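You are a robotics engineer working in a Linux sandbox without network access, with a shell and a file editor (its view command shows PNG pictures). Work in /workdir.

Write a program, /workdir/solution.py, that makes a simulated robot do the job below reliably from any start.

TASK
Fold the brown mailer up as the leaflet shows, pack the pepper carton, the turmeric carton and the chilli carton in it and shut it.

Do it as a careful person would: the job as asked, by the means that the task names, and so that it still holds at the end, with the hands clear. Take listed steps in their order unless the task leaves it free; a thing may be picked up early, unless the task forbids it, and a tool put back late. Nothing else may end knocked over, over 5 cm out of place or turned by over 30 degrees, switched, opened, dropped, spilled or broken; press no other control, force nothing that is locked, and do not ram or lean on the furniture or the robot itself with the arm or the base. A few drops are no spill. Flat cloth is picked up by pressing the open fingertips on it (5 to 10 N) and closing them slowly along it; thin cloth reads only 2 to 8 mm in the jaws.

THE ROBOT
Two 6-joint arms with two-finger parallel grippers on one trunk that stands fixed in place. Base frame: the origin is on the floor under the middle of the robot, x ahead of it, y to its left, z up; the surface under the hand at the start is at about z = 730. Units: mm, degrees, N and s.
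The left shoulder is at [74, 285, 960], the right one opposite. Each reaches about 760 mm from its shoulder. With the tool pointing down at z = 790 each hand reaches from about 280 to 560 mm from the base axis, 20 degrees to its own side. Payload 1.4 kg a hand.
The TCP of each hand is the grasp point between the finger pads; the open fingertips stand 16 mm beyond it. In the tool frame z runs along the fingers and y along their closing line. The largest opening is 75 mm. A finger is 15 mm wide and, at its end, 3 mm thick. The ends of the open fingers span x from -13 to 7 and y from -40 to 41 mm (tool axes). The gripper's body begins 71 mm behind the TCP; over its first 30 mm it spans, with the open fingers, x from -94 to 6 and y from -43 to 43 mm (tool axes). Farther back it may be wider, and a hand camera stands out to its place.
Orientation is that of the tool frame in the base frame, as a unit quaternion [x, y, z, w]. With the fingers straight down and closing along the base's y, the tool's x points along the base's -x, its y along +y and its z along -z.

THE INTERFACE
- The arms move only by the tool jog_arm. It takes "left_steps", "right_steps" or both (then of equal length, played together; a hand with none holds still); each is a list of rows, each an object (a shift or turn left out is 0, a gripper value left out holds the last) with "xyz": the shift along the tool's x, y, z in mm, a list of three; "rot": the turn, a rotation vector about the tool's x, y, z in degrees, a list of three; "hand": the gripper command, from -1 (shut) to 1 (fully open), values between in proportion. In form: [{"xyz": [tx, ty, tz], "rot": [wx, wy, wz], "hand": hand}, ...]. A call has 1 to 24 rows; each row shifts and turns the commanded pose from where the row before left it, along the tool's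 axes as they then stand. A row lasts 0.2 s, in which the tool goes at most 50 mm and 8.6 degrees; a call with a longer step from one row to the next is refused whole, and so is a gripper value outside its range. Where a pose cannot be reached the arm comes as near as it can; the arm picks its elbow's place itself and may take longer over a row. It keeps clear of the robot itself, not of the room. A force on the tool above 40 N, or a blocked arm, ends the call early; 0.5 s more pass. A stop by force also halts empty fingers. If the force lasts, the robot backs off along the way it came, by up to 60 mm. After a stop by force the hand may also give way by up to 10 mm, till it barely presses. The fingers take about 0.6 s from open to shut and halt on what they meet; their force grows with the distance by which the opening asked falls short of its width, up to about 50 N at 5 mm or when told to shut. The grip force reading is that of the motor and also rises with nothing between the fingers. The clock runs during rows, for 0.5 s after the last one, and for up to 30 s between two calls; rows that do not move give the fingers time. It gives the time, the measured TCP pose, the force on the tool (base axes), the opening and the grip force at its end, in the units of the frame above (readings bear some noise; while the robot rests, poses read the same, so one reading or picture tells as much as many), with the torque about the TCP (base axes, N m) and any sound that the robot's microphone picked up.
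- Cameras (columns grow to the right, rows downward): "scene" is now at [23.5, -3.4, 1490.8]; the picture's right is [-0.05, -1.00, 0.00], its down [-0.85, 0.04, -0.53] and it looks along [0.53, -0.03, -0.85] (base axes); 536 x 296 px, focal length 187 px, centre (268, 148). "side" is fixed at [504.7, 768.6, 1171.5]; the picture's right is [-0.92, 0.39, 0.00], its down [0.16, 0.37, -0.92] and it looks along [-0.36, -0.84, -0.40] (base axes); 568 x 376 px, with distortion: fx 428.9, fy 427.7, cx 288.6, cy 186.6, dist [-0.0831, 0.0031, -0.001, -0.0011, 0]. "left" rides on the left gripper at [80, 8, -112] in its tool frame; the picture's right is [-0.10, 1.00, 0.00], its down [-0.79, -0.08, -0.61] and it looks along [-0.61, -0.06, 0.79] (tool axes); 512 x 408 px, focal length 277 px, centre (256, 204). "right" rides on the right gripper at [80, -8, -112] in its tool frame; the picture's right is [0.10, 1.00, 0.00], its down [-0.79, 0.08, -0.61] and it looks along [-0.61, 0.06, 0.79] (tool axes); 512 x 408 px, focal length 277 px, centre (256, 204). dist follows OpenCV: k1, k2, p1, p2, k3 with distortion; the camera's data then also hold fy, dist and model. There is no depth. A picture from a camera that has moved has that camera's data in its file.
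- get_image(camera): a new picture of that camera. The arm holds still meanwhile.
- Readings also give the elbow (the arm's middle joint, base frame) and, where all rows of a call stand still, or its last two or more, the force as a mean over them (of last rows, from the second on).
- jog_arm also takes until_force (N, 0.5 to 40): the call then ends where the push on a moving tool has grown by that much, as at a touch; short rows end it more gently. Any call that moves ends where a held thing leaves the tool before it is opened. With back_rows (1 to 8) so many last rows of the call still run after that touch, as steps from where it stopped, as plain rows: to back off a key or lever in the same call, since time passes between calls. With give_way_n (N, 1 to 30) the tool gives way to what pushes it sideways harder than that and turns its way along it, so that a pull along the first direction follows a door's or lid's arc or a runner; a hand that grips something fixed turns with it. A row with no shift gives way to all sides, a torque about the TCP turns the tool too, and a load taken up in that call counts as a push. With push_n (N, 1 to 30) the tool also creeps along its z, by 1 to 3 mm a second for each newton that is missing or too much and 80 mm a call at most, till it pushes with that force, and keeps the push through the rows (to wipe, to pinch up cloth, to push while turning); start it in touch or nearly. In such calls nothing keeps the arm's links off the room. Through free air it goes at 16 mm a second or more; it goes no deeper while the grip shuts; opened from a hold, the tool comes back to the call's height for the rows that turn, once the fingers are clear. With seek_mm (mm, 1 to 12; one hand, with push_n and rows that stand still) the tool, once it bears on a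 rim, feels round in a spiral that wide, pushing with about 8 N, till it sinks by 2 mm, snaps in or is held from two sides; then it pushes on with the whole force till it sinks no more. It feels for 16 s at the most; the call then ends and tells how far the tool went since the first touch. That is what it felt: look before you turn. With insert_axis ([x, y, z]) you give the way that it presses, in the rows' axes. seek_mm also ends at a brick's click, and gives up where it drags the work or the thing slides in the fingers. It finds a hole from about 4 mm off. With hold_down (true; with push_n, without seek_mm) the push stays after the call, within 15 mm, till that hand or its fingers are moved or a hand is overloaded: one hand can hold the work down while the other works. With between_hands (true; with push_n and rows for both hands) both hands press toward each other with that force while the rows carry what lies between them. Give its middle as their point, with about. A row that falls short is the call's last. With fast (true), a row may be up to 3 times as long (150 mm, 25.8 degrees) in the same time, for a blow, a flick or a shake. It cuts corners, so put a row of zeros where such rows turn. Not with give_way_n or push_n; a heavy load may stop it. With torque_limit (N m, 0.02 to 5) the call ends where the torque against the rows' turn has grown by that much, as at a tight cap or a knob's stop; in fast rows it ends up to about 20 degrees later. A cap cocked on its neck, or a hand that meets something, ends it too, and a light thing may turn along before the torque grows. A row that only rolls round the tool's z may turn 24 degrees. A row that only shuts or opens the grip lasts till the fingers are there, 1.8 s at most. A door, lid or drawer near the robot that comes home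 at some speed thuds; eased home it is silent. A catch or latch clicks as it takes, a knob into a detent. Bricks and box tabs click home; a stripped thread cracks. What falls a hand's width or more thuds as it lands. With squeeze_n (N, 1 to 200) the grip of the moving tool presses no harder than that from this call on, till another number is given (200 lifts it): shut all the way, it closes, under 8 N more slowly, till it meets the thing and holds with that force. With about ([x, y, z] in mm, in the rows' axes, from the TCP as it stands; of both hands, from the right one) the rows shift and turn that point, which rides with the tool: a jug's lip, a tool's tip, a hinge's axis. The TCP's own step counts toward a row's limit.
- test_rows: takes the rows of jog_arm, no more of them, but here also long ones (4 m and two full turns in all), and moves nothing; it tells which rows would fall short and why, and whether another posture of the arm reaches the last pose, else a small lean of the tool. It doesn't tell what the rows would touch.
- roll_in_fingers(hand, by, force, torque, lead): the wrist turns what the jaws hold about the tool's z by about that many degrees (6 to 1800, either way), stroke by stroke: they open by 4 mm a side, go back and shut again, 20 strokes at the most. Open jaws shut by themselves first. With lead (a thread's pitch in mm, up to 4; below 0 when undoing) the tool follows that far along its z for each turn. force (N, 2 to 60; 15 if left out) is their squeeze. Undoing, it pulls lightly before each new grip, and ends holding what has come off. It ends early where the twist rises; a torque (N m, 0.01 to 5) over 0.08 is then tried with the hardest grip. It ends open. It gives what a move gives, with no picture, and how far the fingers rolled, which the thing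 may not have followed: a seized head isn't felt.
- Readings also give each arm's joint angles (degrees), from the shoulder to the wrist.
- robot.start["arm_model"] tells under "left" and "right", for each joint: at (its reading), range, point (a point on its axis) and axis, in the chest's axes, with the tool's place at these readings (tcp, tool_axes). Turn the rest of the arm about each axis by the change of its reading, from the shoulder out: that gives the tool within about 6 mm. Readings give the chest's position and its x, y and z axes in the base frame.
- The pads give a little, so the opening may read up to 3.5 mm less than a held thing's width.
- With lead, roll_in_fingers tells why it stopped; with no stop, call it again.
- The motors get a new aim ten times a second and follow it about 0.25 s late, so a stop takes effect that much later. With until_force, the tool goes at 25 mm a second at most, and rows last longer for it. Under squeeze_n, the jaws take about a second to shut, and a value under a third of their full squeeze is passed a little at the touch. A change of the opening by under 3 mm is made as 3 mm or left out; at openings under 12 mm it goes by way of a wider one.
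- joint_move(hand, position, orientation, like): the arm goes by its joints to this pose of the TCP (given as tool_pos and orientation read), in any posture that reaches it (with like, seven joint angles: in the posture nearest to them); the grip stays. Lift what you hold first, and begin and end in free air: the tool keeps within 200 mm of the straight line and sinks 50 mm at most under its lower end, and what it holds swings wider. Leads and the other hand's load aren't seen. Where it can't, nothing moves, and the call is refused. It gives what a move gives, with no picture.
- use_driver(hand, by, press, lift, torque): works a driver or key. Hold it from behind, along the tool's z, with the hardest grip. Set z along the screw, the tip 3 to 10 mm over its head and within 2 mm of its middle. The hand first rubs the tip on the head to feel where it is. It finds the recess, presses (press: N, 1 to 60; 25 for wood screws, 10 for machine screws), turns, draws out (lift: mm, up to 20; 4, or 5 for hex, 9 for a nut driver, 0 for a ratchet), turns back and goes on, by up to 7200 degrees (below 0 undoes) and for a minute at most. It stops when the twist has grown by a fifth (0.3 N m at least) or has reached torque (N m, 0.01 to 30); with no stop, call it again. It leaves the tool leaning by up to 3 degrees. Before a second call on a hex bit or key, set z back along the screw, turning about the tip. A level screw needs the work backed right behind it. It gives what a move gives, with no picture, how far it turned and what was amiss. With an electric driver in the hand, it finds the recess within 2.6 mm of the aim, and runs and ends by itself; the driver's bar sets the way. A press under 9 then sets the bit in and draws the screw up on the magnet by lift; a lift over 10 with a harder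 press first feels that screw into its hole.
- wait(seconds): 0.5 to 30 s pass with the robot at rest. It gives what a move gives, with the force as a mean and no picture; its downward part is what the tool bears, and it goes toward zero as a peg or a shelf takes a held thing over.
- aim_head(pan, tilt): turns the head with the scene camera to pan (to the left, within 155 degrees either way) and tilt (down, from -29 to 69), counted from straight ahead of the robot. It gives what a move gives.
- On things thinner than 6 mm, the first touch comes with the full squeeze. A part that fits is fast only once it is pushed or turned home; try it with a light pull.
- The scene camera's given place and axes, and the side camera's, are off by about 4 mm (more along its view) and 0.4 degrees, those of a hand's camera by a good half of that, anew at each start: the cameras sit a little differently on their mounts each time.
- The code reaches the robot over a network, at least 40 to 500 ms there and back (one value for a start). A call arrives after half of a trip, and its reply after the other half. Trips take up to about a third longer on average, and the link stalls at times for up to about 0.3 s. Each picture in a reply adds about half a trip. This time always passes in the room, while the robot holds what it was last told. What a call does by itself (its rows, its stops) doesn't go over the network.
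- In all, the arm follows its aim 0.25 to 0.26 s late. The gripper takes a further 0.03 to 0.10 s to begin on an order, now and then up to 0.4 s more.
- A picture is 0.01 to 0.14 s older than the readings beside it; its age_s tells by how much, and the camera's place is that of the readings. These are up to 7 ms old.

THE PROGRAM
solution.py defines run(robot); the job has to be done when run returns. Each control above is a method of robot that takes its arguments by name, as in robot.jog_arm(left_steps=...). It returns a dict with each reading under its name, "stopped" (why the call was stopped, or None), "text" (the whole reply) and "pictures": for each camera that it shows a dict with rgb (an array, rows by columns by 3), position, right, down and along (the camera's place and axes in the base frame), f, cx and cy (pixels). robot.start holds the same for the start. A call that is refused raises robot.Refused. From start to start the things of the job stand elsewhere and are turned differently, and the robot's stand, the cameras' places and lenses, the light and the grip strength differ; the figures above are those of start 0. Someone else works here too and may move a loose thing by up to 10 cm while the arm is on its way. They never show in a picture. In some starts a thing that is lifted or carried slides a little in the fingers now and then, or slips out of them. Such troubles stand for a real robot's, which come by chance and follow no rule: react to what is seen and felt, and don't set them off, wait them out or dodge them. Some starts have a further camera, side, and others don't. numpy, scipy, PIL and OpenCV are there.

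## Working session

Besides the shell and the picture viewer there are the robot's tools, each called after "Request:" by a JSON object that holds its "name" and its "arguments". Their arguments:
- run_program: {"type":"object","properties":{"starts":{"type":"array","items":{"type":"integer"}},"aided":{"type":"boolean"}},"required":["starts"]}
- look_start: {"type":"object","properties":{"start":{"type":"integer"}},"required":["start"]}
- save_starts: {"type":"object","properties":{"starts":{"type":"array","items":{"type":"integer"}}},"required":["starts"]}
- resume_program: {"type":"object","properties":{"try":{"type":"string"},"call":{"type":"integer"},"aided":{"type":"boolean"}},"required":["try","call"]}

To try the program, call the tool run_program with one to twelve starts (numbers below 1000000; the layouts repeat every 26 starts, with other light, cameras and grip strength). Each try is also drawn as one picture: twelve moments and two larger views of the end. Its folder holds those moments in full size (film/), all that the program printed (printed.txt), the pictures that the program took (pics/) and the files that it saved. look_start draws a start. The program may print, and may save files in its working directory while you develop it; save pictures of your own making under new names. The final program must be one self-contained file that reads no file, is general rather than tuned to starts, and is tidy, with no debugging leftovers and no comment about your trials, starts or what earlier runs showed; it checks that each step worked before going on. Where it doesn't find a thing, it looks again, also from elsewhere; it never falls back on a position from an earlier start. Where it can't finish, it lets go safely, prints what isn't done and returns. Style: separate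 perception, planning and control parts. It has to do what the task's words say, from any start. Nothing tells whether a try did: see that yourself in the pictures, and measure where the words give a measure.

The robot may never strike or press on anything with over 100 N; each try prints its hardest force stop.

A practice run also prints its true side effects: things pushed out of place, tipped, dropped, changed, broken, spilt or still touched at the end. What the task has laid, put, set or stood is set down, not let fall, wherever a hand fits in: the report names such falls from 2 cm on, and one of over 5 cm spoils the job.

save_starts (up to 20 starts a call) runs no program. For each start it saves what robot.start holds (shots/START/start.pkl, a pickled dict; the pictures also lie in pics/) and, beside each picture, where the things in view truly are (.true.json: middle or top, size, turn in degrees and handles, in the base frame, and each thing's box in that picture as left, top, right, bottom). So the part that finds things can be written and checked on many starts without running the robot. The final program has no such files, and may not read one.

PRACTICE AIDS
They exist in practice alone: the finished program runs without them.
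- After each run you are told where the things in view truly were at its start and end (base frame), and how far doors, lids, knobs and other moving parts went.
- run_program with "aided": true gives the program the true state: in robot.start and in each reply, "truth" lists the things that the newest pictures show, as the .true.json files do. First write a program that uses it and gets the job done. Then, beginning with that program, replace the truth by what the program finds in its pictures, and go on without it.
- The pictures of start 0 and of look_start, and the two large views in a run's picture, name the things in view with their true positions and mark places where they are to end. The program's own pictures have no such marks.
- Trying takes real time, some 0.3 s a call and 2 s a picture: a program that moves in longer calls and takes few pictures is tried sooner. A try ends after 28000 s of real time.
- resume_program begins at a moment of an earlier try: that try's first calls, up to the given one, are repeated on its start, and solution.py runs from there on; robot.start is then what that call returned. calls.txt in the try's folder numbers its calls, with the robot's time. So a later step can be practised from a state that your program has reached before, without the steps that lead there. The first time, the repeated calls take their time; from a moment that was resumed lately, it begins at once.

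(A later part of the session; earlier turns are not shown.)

View /workdir/v/a.png

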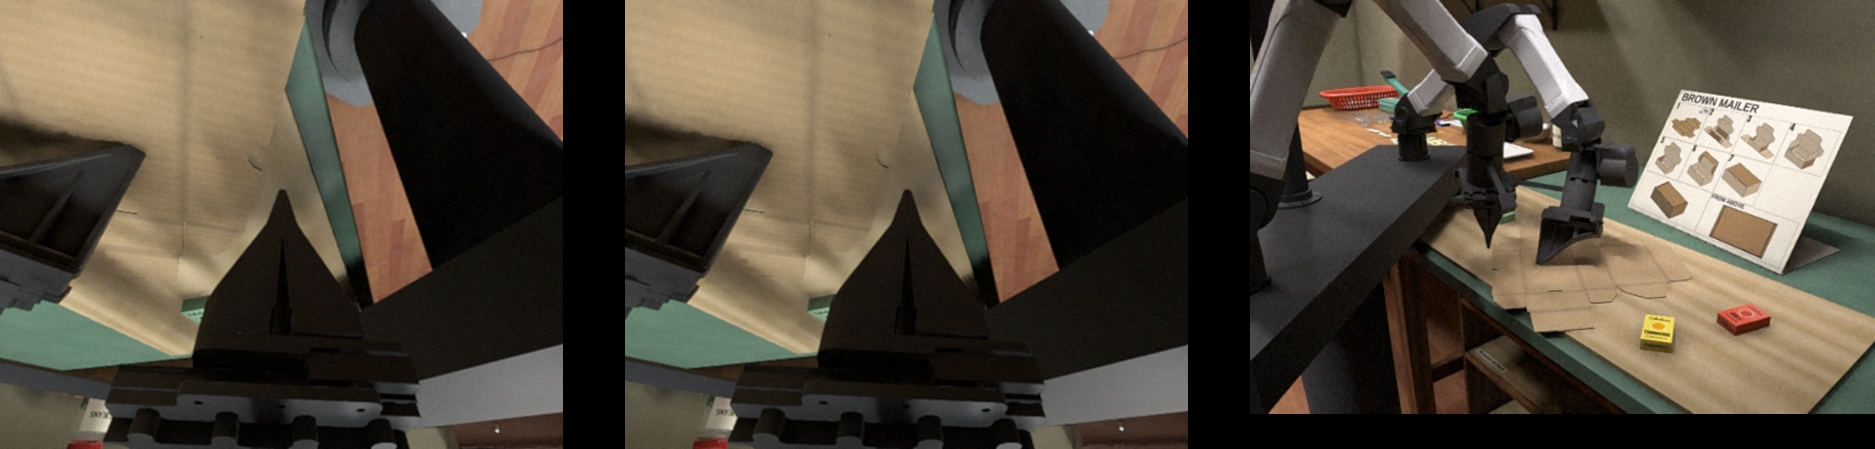

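```bash
cd /workdir && ls -la . src tools runs && wc -l src/*.py tools/*.py && cat src/kin.py src/blank.py
```

```text
.:
total 76
drwxr-xr-x 10 agent agent  4096 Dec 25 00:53 .
drwxr-xr-x 22 root  root   4096 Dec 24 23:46 ..
drwxr-xr-x  2 agent agent  4096 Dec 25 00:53 old
drwxr-xr-x  2 agent agent  4096 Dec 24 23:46 pics
drwxr-xr-x 11 agent agent  4096 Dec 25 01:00 runs
drwxr-xr-x 28 agent agent  4096 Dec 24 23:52 shots
-rw-r--r--  1 agent agent 35476 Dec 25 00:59 solution.py
drwxr-xr-x  2 agent agent  4096 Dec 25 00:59 src
drwxr-xr-x  3 agent agent  4096 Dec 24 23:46 start0
drwxr-xr-x  2 agent agent  4096 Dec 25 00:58 tools
drwxr-xr-x  2 agent agent  4096 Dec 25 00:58 v

runs:
total 44
drwxr-xr-x 11 agent agent 4096 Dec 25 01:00 .
drwxr-xr-x 10 agent agent 4096 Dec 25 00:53 ..
drwxr-xr-x  4 agent agent 4096 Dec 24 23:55 003_start0
drwxr-xr-x  4 agent agent 4096 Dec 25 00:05 004_start1
drwxr-xr-x  4 agent agent 4096 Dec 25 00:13 005_start1
drwxr-xr-x  4 agent agent 4096 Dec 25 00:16 006_start1
drwxr-xr-x  4 agent agent 4096 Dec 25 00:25 007_start1
drwxr-xr-x  4 agent agent 4096 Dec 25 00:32 008_start1
drwxr-xr-x  4 agent agent 4096 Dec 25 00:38 009_start1
drwxr-xr-x  4 agent agent 4096 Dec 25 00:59 010_start1
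drwxr-xr-x  4 agent agent 4096 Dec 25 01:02 011_start1

src:
total 64
drwxr-xr-x  2 agent agent 4096 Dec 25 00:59 .
drwxr-xr-x 10 agent agent 4096 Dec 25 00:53 ..
-rw-r--r--  1 agent agent 6665 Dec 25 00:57 arms.py
-rw-r--r--  1 agent agent 2095 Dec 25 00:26 blank.py
-rw-r--r--  1 agent agent 4068 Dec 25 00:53 kin.py
-rw-r--r--  1 agent agent 4798 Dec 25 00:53 route.py
-rw-r--r--  1 agent agent 3038 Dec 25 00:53 solid.py
-rw-r--r--  1 agent agent 2472 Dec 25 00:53 world.py
-rw-r--r--  1 agent agent 4191 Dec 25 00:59 x_dev.py
-rw-r--r--  1 agent agent 6365 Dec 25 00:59 x_ops.py
-rw-r--r--  1 agent agent 1558 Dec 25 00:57 x_run.py
-rw-r--r--  1 agent agent  194 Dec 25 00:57 x_steps.py

tools:
total 60
drwxr-xr-x  2 agent agent 4096 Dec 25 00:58 .
drwxr-xr-x 10 agent agent 4096 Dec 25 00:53 ..
-rw-r--r--  1 agent agent 2381 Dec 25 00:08 cal0.py
-rw-r--r--  1 agent agent 1421 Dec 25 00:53 dev.py
-rw-r--r--  1 agent agent 3149 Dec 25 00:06 flat0.py
-rw-r--r--  1 agent agent 4788 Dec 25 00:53 geo.py
-rwxr-xr-x  1 agent agent  304 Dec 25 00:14 last.sh
-rw-r--r--  1 agent agent  725 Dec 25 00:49 lay.py
-rwxr-xr-x  1 agent agent  201 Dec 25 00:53 mk.sh
-rw-r--r--  1 agent agent 4220 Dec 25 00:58 mock.py
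-rw-r--r--  1 agent agent  912 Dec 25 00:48 stiff.py
-rw-r--r--  1 agent agent  651 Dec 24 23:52 up.py
-rwxr-xr-x  1 agent agent  556 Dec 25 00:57 x.sh
  159 src/arms.py
   42 src/blank.py
  120 src/kin.py
   91 src/route.py
   63 src/solid.py
   58 src/world.py
   98 src/x_dev.py
  136 src/x_ops.py
   37 src/x_run.py
    4 src/x_steps.py
   43 tools/cal0.py
   24 tools/dev.py
   61 tools/flat0.py
   83 tools/geo.py
   13 tools/lay.py
   73 tools/mock.py
   17 tools/stiff.py
   15 tools/up.py
 1137 total
from dataclasses import dataclass, field, replace

import cv2
import numpy as np
from scipy.spatial.transform import Rotation as Rot


def unit(v):
    v = np.asarray(v, float)
    return v / np.linalg.norm(v)


def rot(axis, deg):
    return cv2.Rodrigues(unit(axis) * np.radians(deg))[0]


def rotvec(R):
    return Rot.from_matrix(R).as_rotvec(degrees=True)


def from_rotvec(w):
    return cv2.Rodrigues(np.radians(np.asarray(w, float)))[0]


def pose(R=np.eye(3), p=(0, 0, 0)):
    T = np.eye(4)
    T[:3, :3] = R
    T[:3, 3] = p
    return T


def inv(T):
    return pose(T[:3, :3].T, -T[:3, :3].T @ T[:3, 3])


def apply(T, pts):
    return np.asarray(pts, float) @ T[:3, :3].T + T[:3, 3]


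def turn_about(point, axis, deg):
    R = rot(axis, deg)
    return pose(R, np.asarray(point, float) - R @ point)


def wrap(deg):
    return (deg + 180.0) % 360.0 - 180.0


X, Y, Z = np.eye(3)


class Kinematics:
    """Forward and inverse kinematics of one arm, from the robot's own arm model."""
    USED = [0, 1, 3, 4, 5, 6]

    def __init__(self, model, chest):
        pick = lambda key: np.array(model[key], float)[self.USED]
        self.at, self.limits = pick('at'), pick('range')
        self.points = pick('point') + chest
        self.axes = np.array([unit(a) for a in pick('axis')])
        U, _, Vt = np.linalg.svd(np.array(model['tool_axes']).T)
        self.home = pose(U @ Vt, np.array(model['tcp']) + chest)
        p, a = self.points, self.axes
        self.base = p[0]
        self.sign = np.sign(a[0][2])
        out = np.cross(a[1], Z)
        flat = lambda q: np.array([(q - self.base) @ out, q[2]])
        wrist = p[4] + a[4] * ((p[5] - p[4]) @ a[4])
        self.wrist = apply(inv(self.home), wrist)
        self.shoulder = flat(p[1])
        links = np.diff([flat(p[1]), flat(p[2]), flat(p[3]), flat(wrist)], axis=0)
        self.lengths = np.linalg.norm(links, axis=1)
        self.zero = np.zeros(6)
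        self.zero = self.at - self.ik(self.home)

    def frames(self, q):
        """The displacement of each link from the model's posture."""
        T, out = np.eye(4), []
        for point, axis, angle in zip(self.points, self.axes, np.asarray(q) - self.at):
            T = T @ turn_about(point, axis, angle)
            out.append(T)
        return out

    def fk(self, q):
        return self.frames(q)[-1] @ self.home

    def ik(self, T):
        """Elbow-up joint angles for a tool pose, or None where it is too far."""
        R = T[:3, :3]
        w = R @ self.wrist + T[:3, 3] - self.base
        heading = np.arctan2(w[1], w[0])
        out = np.array([np.cos(heading), np.sin(heading), 0.0])
        side = np.array([-out[1], out[0], 0.0])
        z = R[:, 2]
        pitch = np.arctan2(z @ out, z[2]) % (2 * np.pi)
        a, b, c = self.lengths
        d = np.array([w @ out - c * np.sin(pitch), w[2] + self.base[2] - c * np.cos(pitch)]) - self.shoulder
        n = np.hypot(*d)
        if not abs(a - b) < n < a + b:
            return None
        upper = np.arctan2(d[0], d[1]) - np.arccos((a * a + n * n - b * b) / (2 * a * n))
        elbow = np.pi - np.arccos((a * a + b * b - n * n) / (2 * a * b))
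        swing = np.arcsin(np.clip(z @ side, -1, 1))
        straight = out * np.cos(pitch) - Z * np.sin(pitch)
        roll = np.arctan2(np.cross(straight, R[:, 0]) @ z, straight @ R[:, 0])
        q = np.degrees([self.sign * heading, upper, elbow, pitch - upper - elbow, -self.sign * swing, self.sign * roll])
        return q + self.zero

    def torques(self, q, point, force):
        """Joint torques (N m) that push with this force at this point."""
        return np.array([(T[:3, :3] @ a) @ np.cross(point - apply(T, p), force) / 1000
                         for T, p, a in zip(self.frames(q), self.points, self.axes)])

    def margin(self, q):
        """Degrees left to the nearest joint limit; far below zero out of reach."""
        if q is None:
            return -99.0
        room = np.minimum(q - self.limits[:, 0], self.limits[:, 1] - q)
        room[2] -= 20.0
        return float(room.min())


def mirrored(points):
    return [(-u, v) for u, v in points]


def symmetric(half):
    return half + mirrored(half[::-1])


def make_panels():
    """The blank, flat: name -> (parent, hinge point, hinge axis, outline). u points right, v to the lid."""
    notch = [(10.5, -98), (9.1, -92.8), (5.2, -88.9), (0.01, -87.5)]
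    tuck = [(75, 188), (75, 216), (72.3, 226), (65, 233.3), (55, 236)]
    panels = {
        'base': (None, (0, 0), X, symmetric([(85.5, -46), (85.5, 46)])),
        'front': ('base', (0, -46), -X, symmetric([(83, -46), (83, -98)] + notch)),
        'back': ('base', (0, 46), X, symmetric([(83, 46), (83, 98)])),
        'lid': ('back', (0, 98), X, symmetric([(77, 98), (77, 188)])),
        'tuck': ('lid', (0, 188), X, symmetric(tuck))}
    ear = [(83, 48.5), (121, 48.5), (125, 52), (125, 80), (96, 96), (83, 96.5)]
    wing = [(77, 101), (85, 102.5), (95, 107), (105, 116), (114, 127), (121, 138), (121, 168), (77, 183)]
    inner = [(143, -43), (192.5, -40.5), (192.5, -9), (194.5, -8), (194.5, 8), (192.5, 9), (192.5, 40.5), (143, 43)]
    for side, s in (('R', 1), ('L', -1)):
        for name, parent, u, outline in (
                ('fear', 'front', 83, [(u, -v) for u, v in ear]), ('bear', 'back', 83, ear), ('wing', 'lid', 77, wing),
                ('outer', 'base', 85.5, [(85.5, -47), (138, -47), (138, 47), (85.5, 47)]),
                ('top', 'outer' + side, 138, [(138, -43.5), (143, -43.5), (143, 43.5), (138, 43.5)]),
                ('inner', 'top' + side, 143, inner)):
            panels[name + side] = (parent, (s * u, 0), -s * Y, outline if s > 0 else mirrored(outline))
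    return {n: (p, np.array([*h, 0.0]), a, np.array([[*q, 0.0] for q in o])) for n, (p, h, a, o) in panels.items()}


PANELS = make_panels()


def panel_frames(angles):
    """Where each panel's flat outline goes in the mailer's frame at these fold angles."""
    frames = {}
    for name, (parent, hinge, axis, _) in PANELS.items():
        frames[name] = np.eye(4) if parent is None else frames[parent] @ turn_about(hinge, axis, angles.get(name, 0.0))
    return frames
```

```bash
cd /workdir && cat src/solid.py src/arms.py src/world.py src/route.py
```

```text
def block(x, y, z, radius=0.0):
    """A box with rounded edges: (frame, half sizes of its core, radius)."""
    lo, hi = np.sort(np.array([x, y, z], float), axis=1).T
    return pose(np.eye(3), (lo + hi) / 2), (hi - lo) / 2 - radius, radius


def capsule(a, b, radius):
    a, b = np.asarray(a, float), np.asarray(b, float)
    z = unit(b - a)
    x = unit(np.cross(z, [0.3, 0.5, 0.8]))
    return pose(np.column_stack([x, np.cross(z, x), z]), (a + b) / 2), np.array([0, 0, np.linalg.norm(b - a) / 2]), radius


class Solids:
    """A set of rounded boxes."""

    def __init__(self, frames, halves, radii):
        self.frames, self.halves, self.radii = np.array(frames), np.array(halves), np.array(radii)

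    def distances(self, points):
        """The distance of each point from each solid, below zero inside it."""
        local = (points[None] - self.frames[:, None, :3, 3]) @ self.frames[:, :3, :3]
        out = np.abs(local) - self.halves[:, None]
        return np.linalg.norm(np.maximum(out, 0), axis=2) + np.minimum(out.max(2), 0) - self.radii[:, None]

    def beads(self):
        """Points on the cores, with the radius around each."""
        points, radii = [], []
        for T, half, radius in zip(self.frames, self.halves, self.radii):
            ticks = [np.linspace(-h, h, 1 + int(np.ceil(2 * h / max(25.0, radius)))) for h in half]
            grid = np.stack(np.meshgrid(*ticks), -1).reshape(-1, 3)
            points.append(apply(T, grid))
            radii.append(np.full(len(grid), radius))
        return np.concatenate(points), np.concatenate(radii)


class ArmShape:
    """The room that an arm takes up."""
    FINGER = [(16, 2, -9, 4), (2, -12, -16, 6), (-12, -24, -28, 11), (-24, -36, -44, 16), (-36, -51, -70, 23), (-51, -66, -80, 23)]

    def __init__(self, kin, side):
        self.kin = kin
        camera = np.array([80, -8 * side, -112])
        hand = [block((-94, 6), (-43, 43), (-101, -66), 4), capsule((-44, 0, -115), (-44, 0, -175), 30),
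                block(*np.column_stack([camera - 13, camera + 13]), 5), capsule((-20, 0, -125), camera, 5)]
        p, a = kin.points, kin.axes
        wrist = apply(kin.home, kin.wrist)
        out = unit(p[4] - wrist)
        self.parts = [(5, kin.home @ T, half, radius) for T, half, radius in hand] + [
            (3, *capsule(wrist + 45 * out, wrist + 70 * out, 30)), (3, *capsule(p[3], wrist + 55 * out, 22)),
            (2, *capsule(p[3] - 15 * a[3], p[3] + 15 * a[3], 32)), (2, *capsule(p[2], p[3], 33))]

    def solids(self, q, opening, mount):
        links = [mount @ T for T in self.kin.frames(q)]
        fingers = [block((back, 7), (s * opening / 2, s * (opening / 2 + thick)), (z0, z1))
                   for z0, z1, back, thick in self.FINGER for s in (-1, 1)]
        parts = [(5, self.kin.home @ T, half, radius) for T, half, radius in fingers] + self.parts
        return Solids(*zip(*[(links[link] @ T, half, radius) for link, T, half, radius in parts]))


PLATFORM = Solids(*zip(block((-200, 162), (-430, 430), (793, 860))))


RIGHT, LEFT = 1, -1
TIP = np.array([0.0, 0.0, 16.0])


class Trouble(Exception):
    """A step that cannot be carried on as planned."""


@dataclass
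class Aim:
    """Where a point of the hand shall be, how the hand is turned and opened, and how hard it pushes there."""
    point: np.ndarray
    R: np.ndarray
    tip: np.ndarray = field(default_factory=TIP.copy)
    force: np.ndarray = field(default_factory=lambda: np.zeros(3))
    opening: float = 0.0

    def pose(self):
        return pose(self.R, self.point - self.R @ self.tip)

    def moved(self, shift):
        return replace(self, point=self.point + shift, force=np.zeros(3))

    def towards(self, goal, t):
        mix = lambda a, b: a + (b - a) * t
        return Aim(mix(self.point, goal.point), self.R @ from_rotvec(t * rotvec(self.R.T @ goal.R)),
                   mix(self.tip, goal.tip), mix(self.force, goal.force), mix(self.opening, goal.opening))


class Arm:
    """One arm: its geometry as calibrated, and what it was last told."""
    STIFFNESS = np.array([280.0, 280.0, 280.0, 22.0, 20.0, 15.0])

    def __init__(self, side, start):
        self.side = side
        self.name = 'right' if side == RIGHT else 'left'
        self.kin = Kinematics(start['arm_model'][self.name], np.array(start['chest position']))
        self.shape = ArmShape(self.kin, side)
        self.mount, self.offsets = np.eye(4), np.zeros(6)
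        self.read(start)
        self.sent_opening = self.width
        self.forget()

    def read(self, reply):
        n = self.name
        self.reading = pose(Rot.from_quat(reply[n + '_orientation']).as_matrix(), reply[n + '_tool_pos'])
        self.width = reply[n + '_gripper_width']
        self.force = np.array(reply.get(n + '_mean force', reply[n + '_contact_force']))

    def forget(self):
        """Take the measured pose for the commanded one."""
        self.command = self.reading.copy()
        self.rest_at(self.joints(), self.sent_opening)

    def rest_at(self, q, opening):
        T = self.pose_at(q)
        self.aim = Aim(apply(T, TIP), T[:3, :3], opening=opening)

    def joints(self):
        return self.kin.ik(self.reading)

    def pose_at(self, q):
        return self.mount @ self.kin.fk(q + self.offsets)

    def where(self, tip=None):
        """Where a point of the hand is by the readings."""
        return apply(self.pose_at(self.joints()), self.aim.tip if tip is None else tip)

    def solve(self, aim):
        """The joint command for an aim, its push included, or None out of reach."""
        q = self.kin.ik(inv(self.mount) @ aim.pose())
        if q is None:
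            return None
        if aim.force.any():
            q = q + np.degrees(self.kin.torques(q, apply(inv(self.mount), aim.point), aim.force) / self.STIFFNESS)
        return q - self.offsets

    def margin(self, aim):
        return self.kin.margin(self.solve(aim))

    def solids(self, q, opening):
        return self.shape.solids(q + self.offsets, opening, self.mount)


class Driver:
    """Turns aims and joint paths into the robot's rows."""
    ROWS, ROW_MM, ROW_DEG = 24, 48.0, 8.3

    def __init__(self, robot):
        self.robot = robot
        self.arms = {side: Arm(side, robot.start) for side in (RIGHT, LEFT)}

    def note(self, reply):
        for arm in self.arms.values():
            arm.read(reply)
        self.reply = reply

    def move(self, ways, speed=60.0, rest=0):
        """Each hand goes through its aims on straight lines; the hands pass aims of the same number together."""
        ways = {s: w if isinstance(w, list) else [w] for s, w in ways.items()}
        count = max(map(len, ways.values()))
        ways = {s: [self.arms[s].aim] + w + w[-1:] * (count - len(w)) for s, w in ways.items()}
        paths = {s: [] for s in ways}
        for k in range(count):
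            rows = max(self.rows_between(w[k], w[k + 1], speed) for w in ways.values())
            for s, w in ways.items():
                for t in np.arange(1, rows + 1) / rows:
                    aim = w[k].towards(w[k + 1], t)
                    q = self.arms[s].solve(aim)
                    if self.arms[s].kin.margin(q) < 0:
                        raise Trouble(f'the {self.arms[s].name} hand does not reach {aim.point.round()}')
                    paths[s].append((q, aim.opening))
        self.play(paths, rest)
        for s, w in ways.items():
            self.arms[s].aim = w[-1]

    @staticmethod
    def rows_between(a, b, speed):
        way = np.linalg.norm(b.point - a.point) + np.linalg.norm(b.force - a.force) + abs(b.opening - a.opening) / 3
        return max(1, int(np.ceil(max(way / (0.2 * speed), np.linalg.norm(rotvec(a.R.T @ b.R)) / 6.0) - 1e-6)))

    def play(self, paths, rest=0):
        """Runs lists of (joint angles, opening), one entry a row or more where the step is too long."""
        count = max(map(len, paths.values())) + rest
        paths = {s: p + p[-1:] * (count - len(p)) for s, p in paths.items()}
        rows = {s: [] for s in paths}
        for k in range(count):
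            poses = {s: self.arms[s].kin.fk(p[k][0]) for s, p in paths.items()}
            steps = {s: inv(self.arms[s].command) @ T for s, T in poses.items()}
            parts = 1 + int(max(max(np.linalg.norm(D[:3, 3]) / self.ROW_MM, np.linalg.norm(rotvec(D[:3, :3])) / self.ROW_DEG)
                                for D in steps.values()))
            for s, D in steps.items():
                rows[s] += self.split(self.arms[s], D, parts, paths[s][k][1], paths[s][-1][1])
                self.arms[s].command = poses[s]
        total = len(next(iter(rows.values())))
        size = int(np.ceil(total / np.ceil(total / self.ROWS)))
        for k in range(0, total, size):
            self.note(self.robot.jog_arm(**{self.arms[s].name + '_steps': r[k:k + size] for s, r in rows.items()}))
            if self.reply['stopped']:
                for s in rows:
                    self.arms[s].sent_opening = self.arms[s].width
                    self.arms[s].forget()
                raise Trouble(self.reply['stopped'])

    @staticmethod
    def split(arm, D, parts, opening, last_opening):
        turn = rotvec(D[:3, :3]) / parts
        rows = [{'xyz': (from_rotvec(turn * k).T @ D[:3, 3] / parts).round(4).tolist(), 'rot': turn.round(5).tolist()}
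                for k in range(parts)]
        change = abs(opening - arm.sent_opening)
        if change >= 3 or (change > 0.5 and opening == last_opening):
            rows[0]['hand'] = float(np.clip(opening / 37.5 - 1, -1, 1))
            arm.sent_opening = opening
        return rows

    def wait(self, seconds):
        self.note(self.robot.wait(seconds=seconds))


def panel_points(step=9.0):
    """Points spread over each panel and along its rim."""
    out = {}
    for name, (_, _, _, outline) in PANELS.items():
        rim = [a + (b - a) * t for a, b in zip(outline, np.roll(outline, -1, 0))
               for t in np.arange(0, 1, step / max(step, np.linalg.norm(b - a)))]
        lo, hi = outline.min(0), outline.max(0)
        contour = outline[:, :2].astype(np.float32)
        grid = [(u, v, 0.0) for u in np.arange(lo[0], hi[0], 1.6 * step) for v in np.arange(lo[1], hi[1], 1.6 * step)
                if cv2.pointPolygonTest(contour, (float(u), float(v)), True) > 4]
        out[name] = np.array(rim + grid)
    return out


PANEL_POINTS = panel_points()
CARTON = np.array([40.0, 62.0, 17.0])


class World:
    """What is known of the things on the board."""

    def __init__(self):
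        self.board_z = 740.0
        self.mailer = None
        self.angles = {name: 0.0 for name in PANELS if name != 'base'}
        self.cartons = {}

    def obstacles(self):
        points = [np.zeros((0, 3))]
        if self.mailer is not None:
            frames = panel_frames(self.angles)
            points += [apply(self.mailer @ frames[name], p) for name, p in PANEL_POINTS.items()]
        top = np.array([(u, v, 0.5) for u in (-0.5, 0, 0.5) for v in (-0.5, -0.17, 0.17, 0.5)]) * CARTON
        points += [apply(T, top) for T in self.cartons.values()]
        points = np.concatenate(points)
        return points[points[:, 2] > self.board_z + 4]


class Hand:
    """Aims of one hand, given in a frame and written for the right hand: the left one's are mirrored in u."""

    def __init__(self, frame, side, lean=(0, 0), camera=-45.0, tip=TIP, opening=0.0):
        self.frame, self.side = frame, side
        self.usual = dict(lean=lean, camera=camera, tip=tip, opening=opening)

    def __call__(self, u, v, z, force=(0, 0, 0), **changes):
        style = {**self.usual, **changes}
        (lean_u, lean_v), s = style['lean'], self.side
        camera = style['camera'] if s == RIGHT else 180 - style['camera']
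        R = from_rotvec([-lean_v, s * lean_u, 0]) @ rot(Z, camera) @ np.diag([1.0, -1.0, -1.0])
        F = self.frame[:3, :3]
        return Aim(apply(self.frame, [s * u, v, z]), F @ R, np.array(style['tip'], float) * [1, s, 1],
                   F @ (np.array(force, float) * [s, 1, 1]), float(style['opening']))

    def local(self, point):
        return apply(inv(self.frame), point) * [self.side, 1, 1]


class Router:
    """Finds ways through free air, past the things on the board and the other arm."""
    ROOM = 14.0

    def __init__(self, arms, world):
        self.arms, self.world = arms, world

    def clearance(self, solids, things, other):
        points, radii = solids.beads()
        gaps = [(PLATFORM.distances(points) - radii).min() - 6, (points[:, 2] - radii).min() - self.world.board_z]
        if len(things):
            gaps.append(solids.distances(things).min())
        if other is not None:
            gaps.append((other.distances(points) - radii).min() - 6)
        return min(gaps)

    def steps(self, arm, stations):
        """Joint angles and openings along straight lines in joint space, a row apart."""
        path = []
        for (q0, w0), (q1, w1) in zip(stations, stations[1:]):
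            poses = [arm.kin.fk(q0 + (q1 - q0) * t) for t in np.linspace(0, 1, 5)]
            D = [inv(a) @ b for a, b in zip(poses, poses[1:])]
            rows = max(max(np.linalg.norm(d[:3, 3]) / 36, np.linalg.norm(rotvec(d[:3, :3])) / 8.0) for d in D) * 4
            rows = max(1, int(np.ceil(max(rows, np.abs(q1 - q0).max() / 12, abs(w1 - w0) / 25))))
            path += [(q0 + (q1 - q0) * t, w0 + (w1 - w0) * t) for t in np.arange(1, rows + 1) / rows]
        return path

    def candidates(self, arm, goal):
        start = arm.aim.moved(np.zeros(3))
        for height in (0, 45, 80, 125, 175, 235):
            for aside in (0, 70, 150):
                vias = []
                for aim in (start, goal):
                    lift = max(0.0, self.world.board_z + height - aim.point[2])
                    vias.append([aim.moved(lift * Z), aim.moved(lift * Z - arm.side * aside * Y)][:2 if aside else 1])
                stations = [(arm.solve(a), a.opening) for a in [start] + vias[0] + vias[1][::-1] + [goal]]
                stations = stations[:1] + [s for s in stations[1:-1] if arm.kin.margin(s[0]) > 1] + stations[-1:]
                stations = [s for k, s in enumerate(stations) if k == 0 or np.abs(s[0] - stations[k - 1][0]).max() > 0.01 or s[1] != stations[k - 1][1]]
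                yield self.steps(arm, stations) or stations

    def way(self, side, goal, other_aim):
        """The shortest free path of one arm to an aim, and how far its clearance falls short."""
        arm, mate = self.arms[side], self.arms[-side]
        if arm.margin(goal) < 0:
            raise Trouble(f'the {arm.name} hand does not reach {goal.point.round()}')
        things, other = self.world.obstacles(), mate.solids(mate.solve(other_aim), other_aim.opening)
        gap = lambda q, w: self.clearance(arm.solids(q, w), things, other)
        first = (arm.solve(arm.aim.moved(np.zeros(3))), arm.aim.opening)
        ends = [(q, gap(q, w)) for q, w in (first, (arm.solve(goal), goal.opening))]
        needed = lambda q: min([self.ROOM] + [g - 1 + 0.5 * np.abs(q - end).max() for end, g in ends])
        best = None
        for path in sorted(self.candidates(arm, goal), key=len):
            short = 0.0
            for (q0, w0), (q1, w1) in zip([first] + path, path):
                short = max([short] + [needed(q) - gap(q, max(w0, w1)) for q in ((q0 + q1) / 2, q1)])
                if best and short >= best[1]:
                    break
            if best is None or short < best[1]:
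                best = (path, short)
            if short <= 0:
                break
        return best

    def together(self, paths):
        """Whether both arms keep apart when they run their paths at once."""
        at = lambda s, k: self.arms[s].solids(*paths[s][min(k, len(paths[s]) - 1)])
        gaps = []
        for k in range(max(map(len, paths.values()))):
            points, radii = at(LEFT, k).beads()
            gaps.append((at(RIGHT, k).distances(points) - radii).min())
        return min(gaps) > min(30.0, gaps[0] - 1, gaps[-1] - 1)

    def plan(self, goals):
        """A list of moves, each with the paths of one arm or both."""
        if len(goals) == 1:
            (side, goal), = goals.items()
            options = [{side: self.way(side, goal, self.arms[-side].aim)}]
        else:
            options = []
            for s in goals:
                options.append({s: self.way(s, goals[s], self.arms[-s].aim), -s: self.way(-s, goals[-s], goals[s])})
                if max(short for _, short in options[-1].values()) <= 0:
                    break
        worst = lambda option: max(short for _, short in option.values())
        option = min(options, key=worst)
        if worst(option) > self.ROOM - 4:
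            raise Trouble(f'no free way ({worst(option):.0f} mm short)')
        paths = {s: path for s, (path, _) in option.items()}
        return [paths] if len(paths) == 2 and self.together(paths) else [{s: p} for s, p in paths.items()]
```

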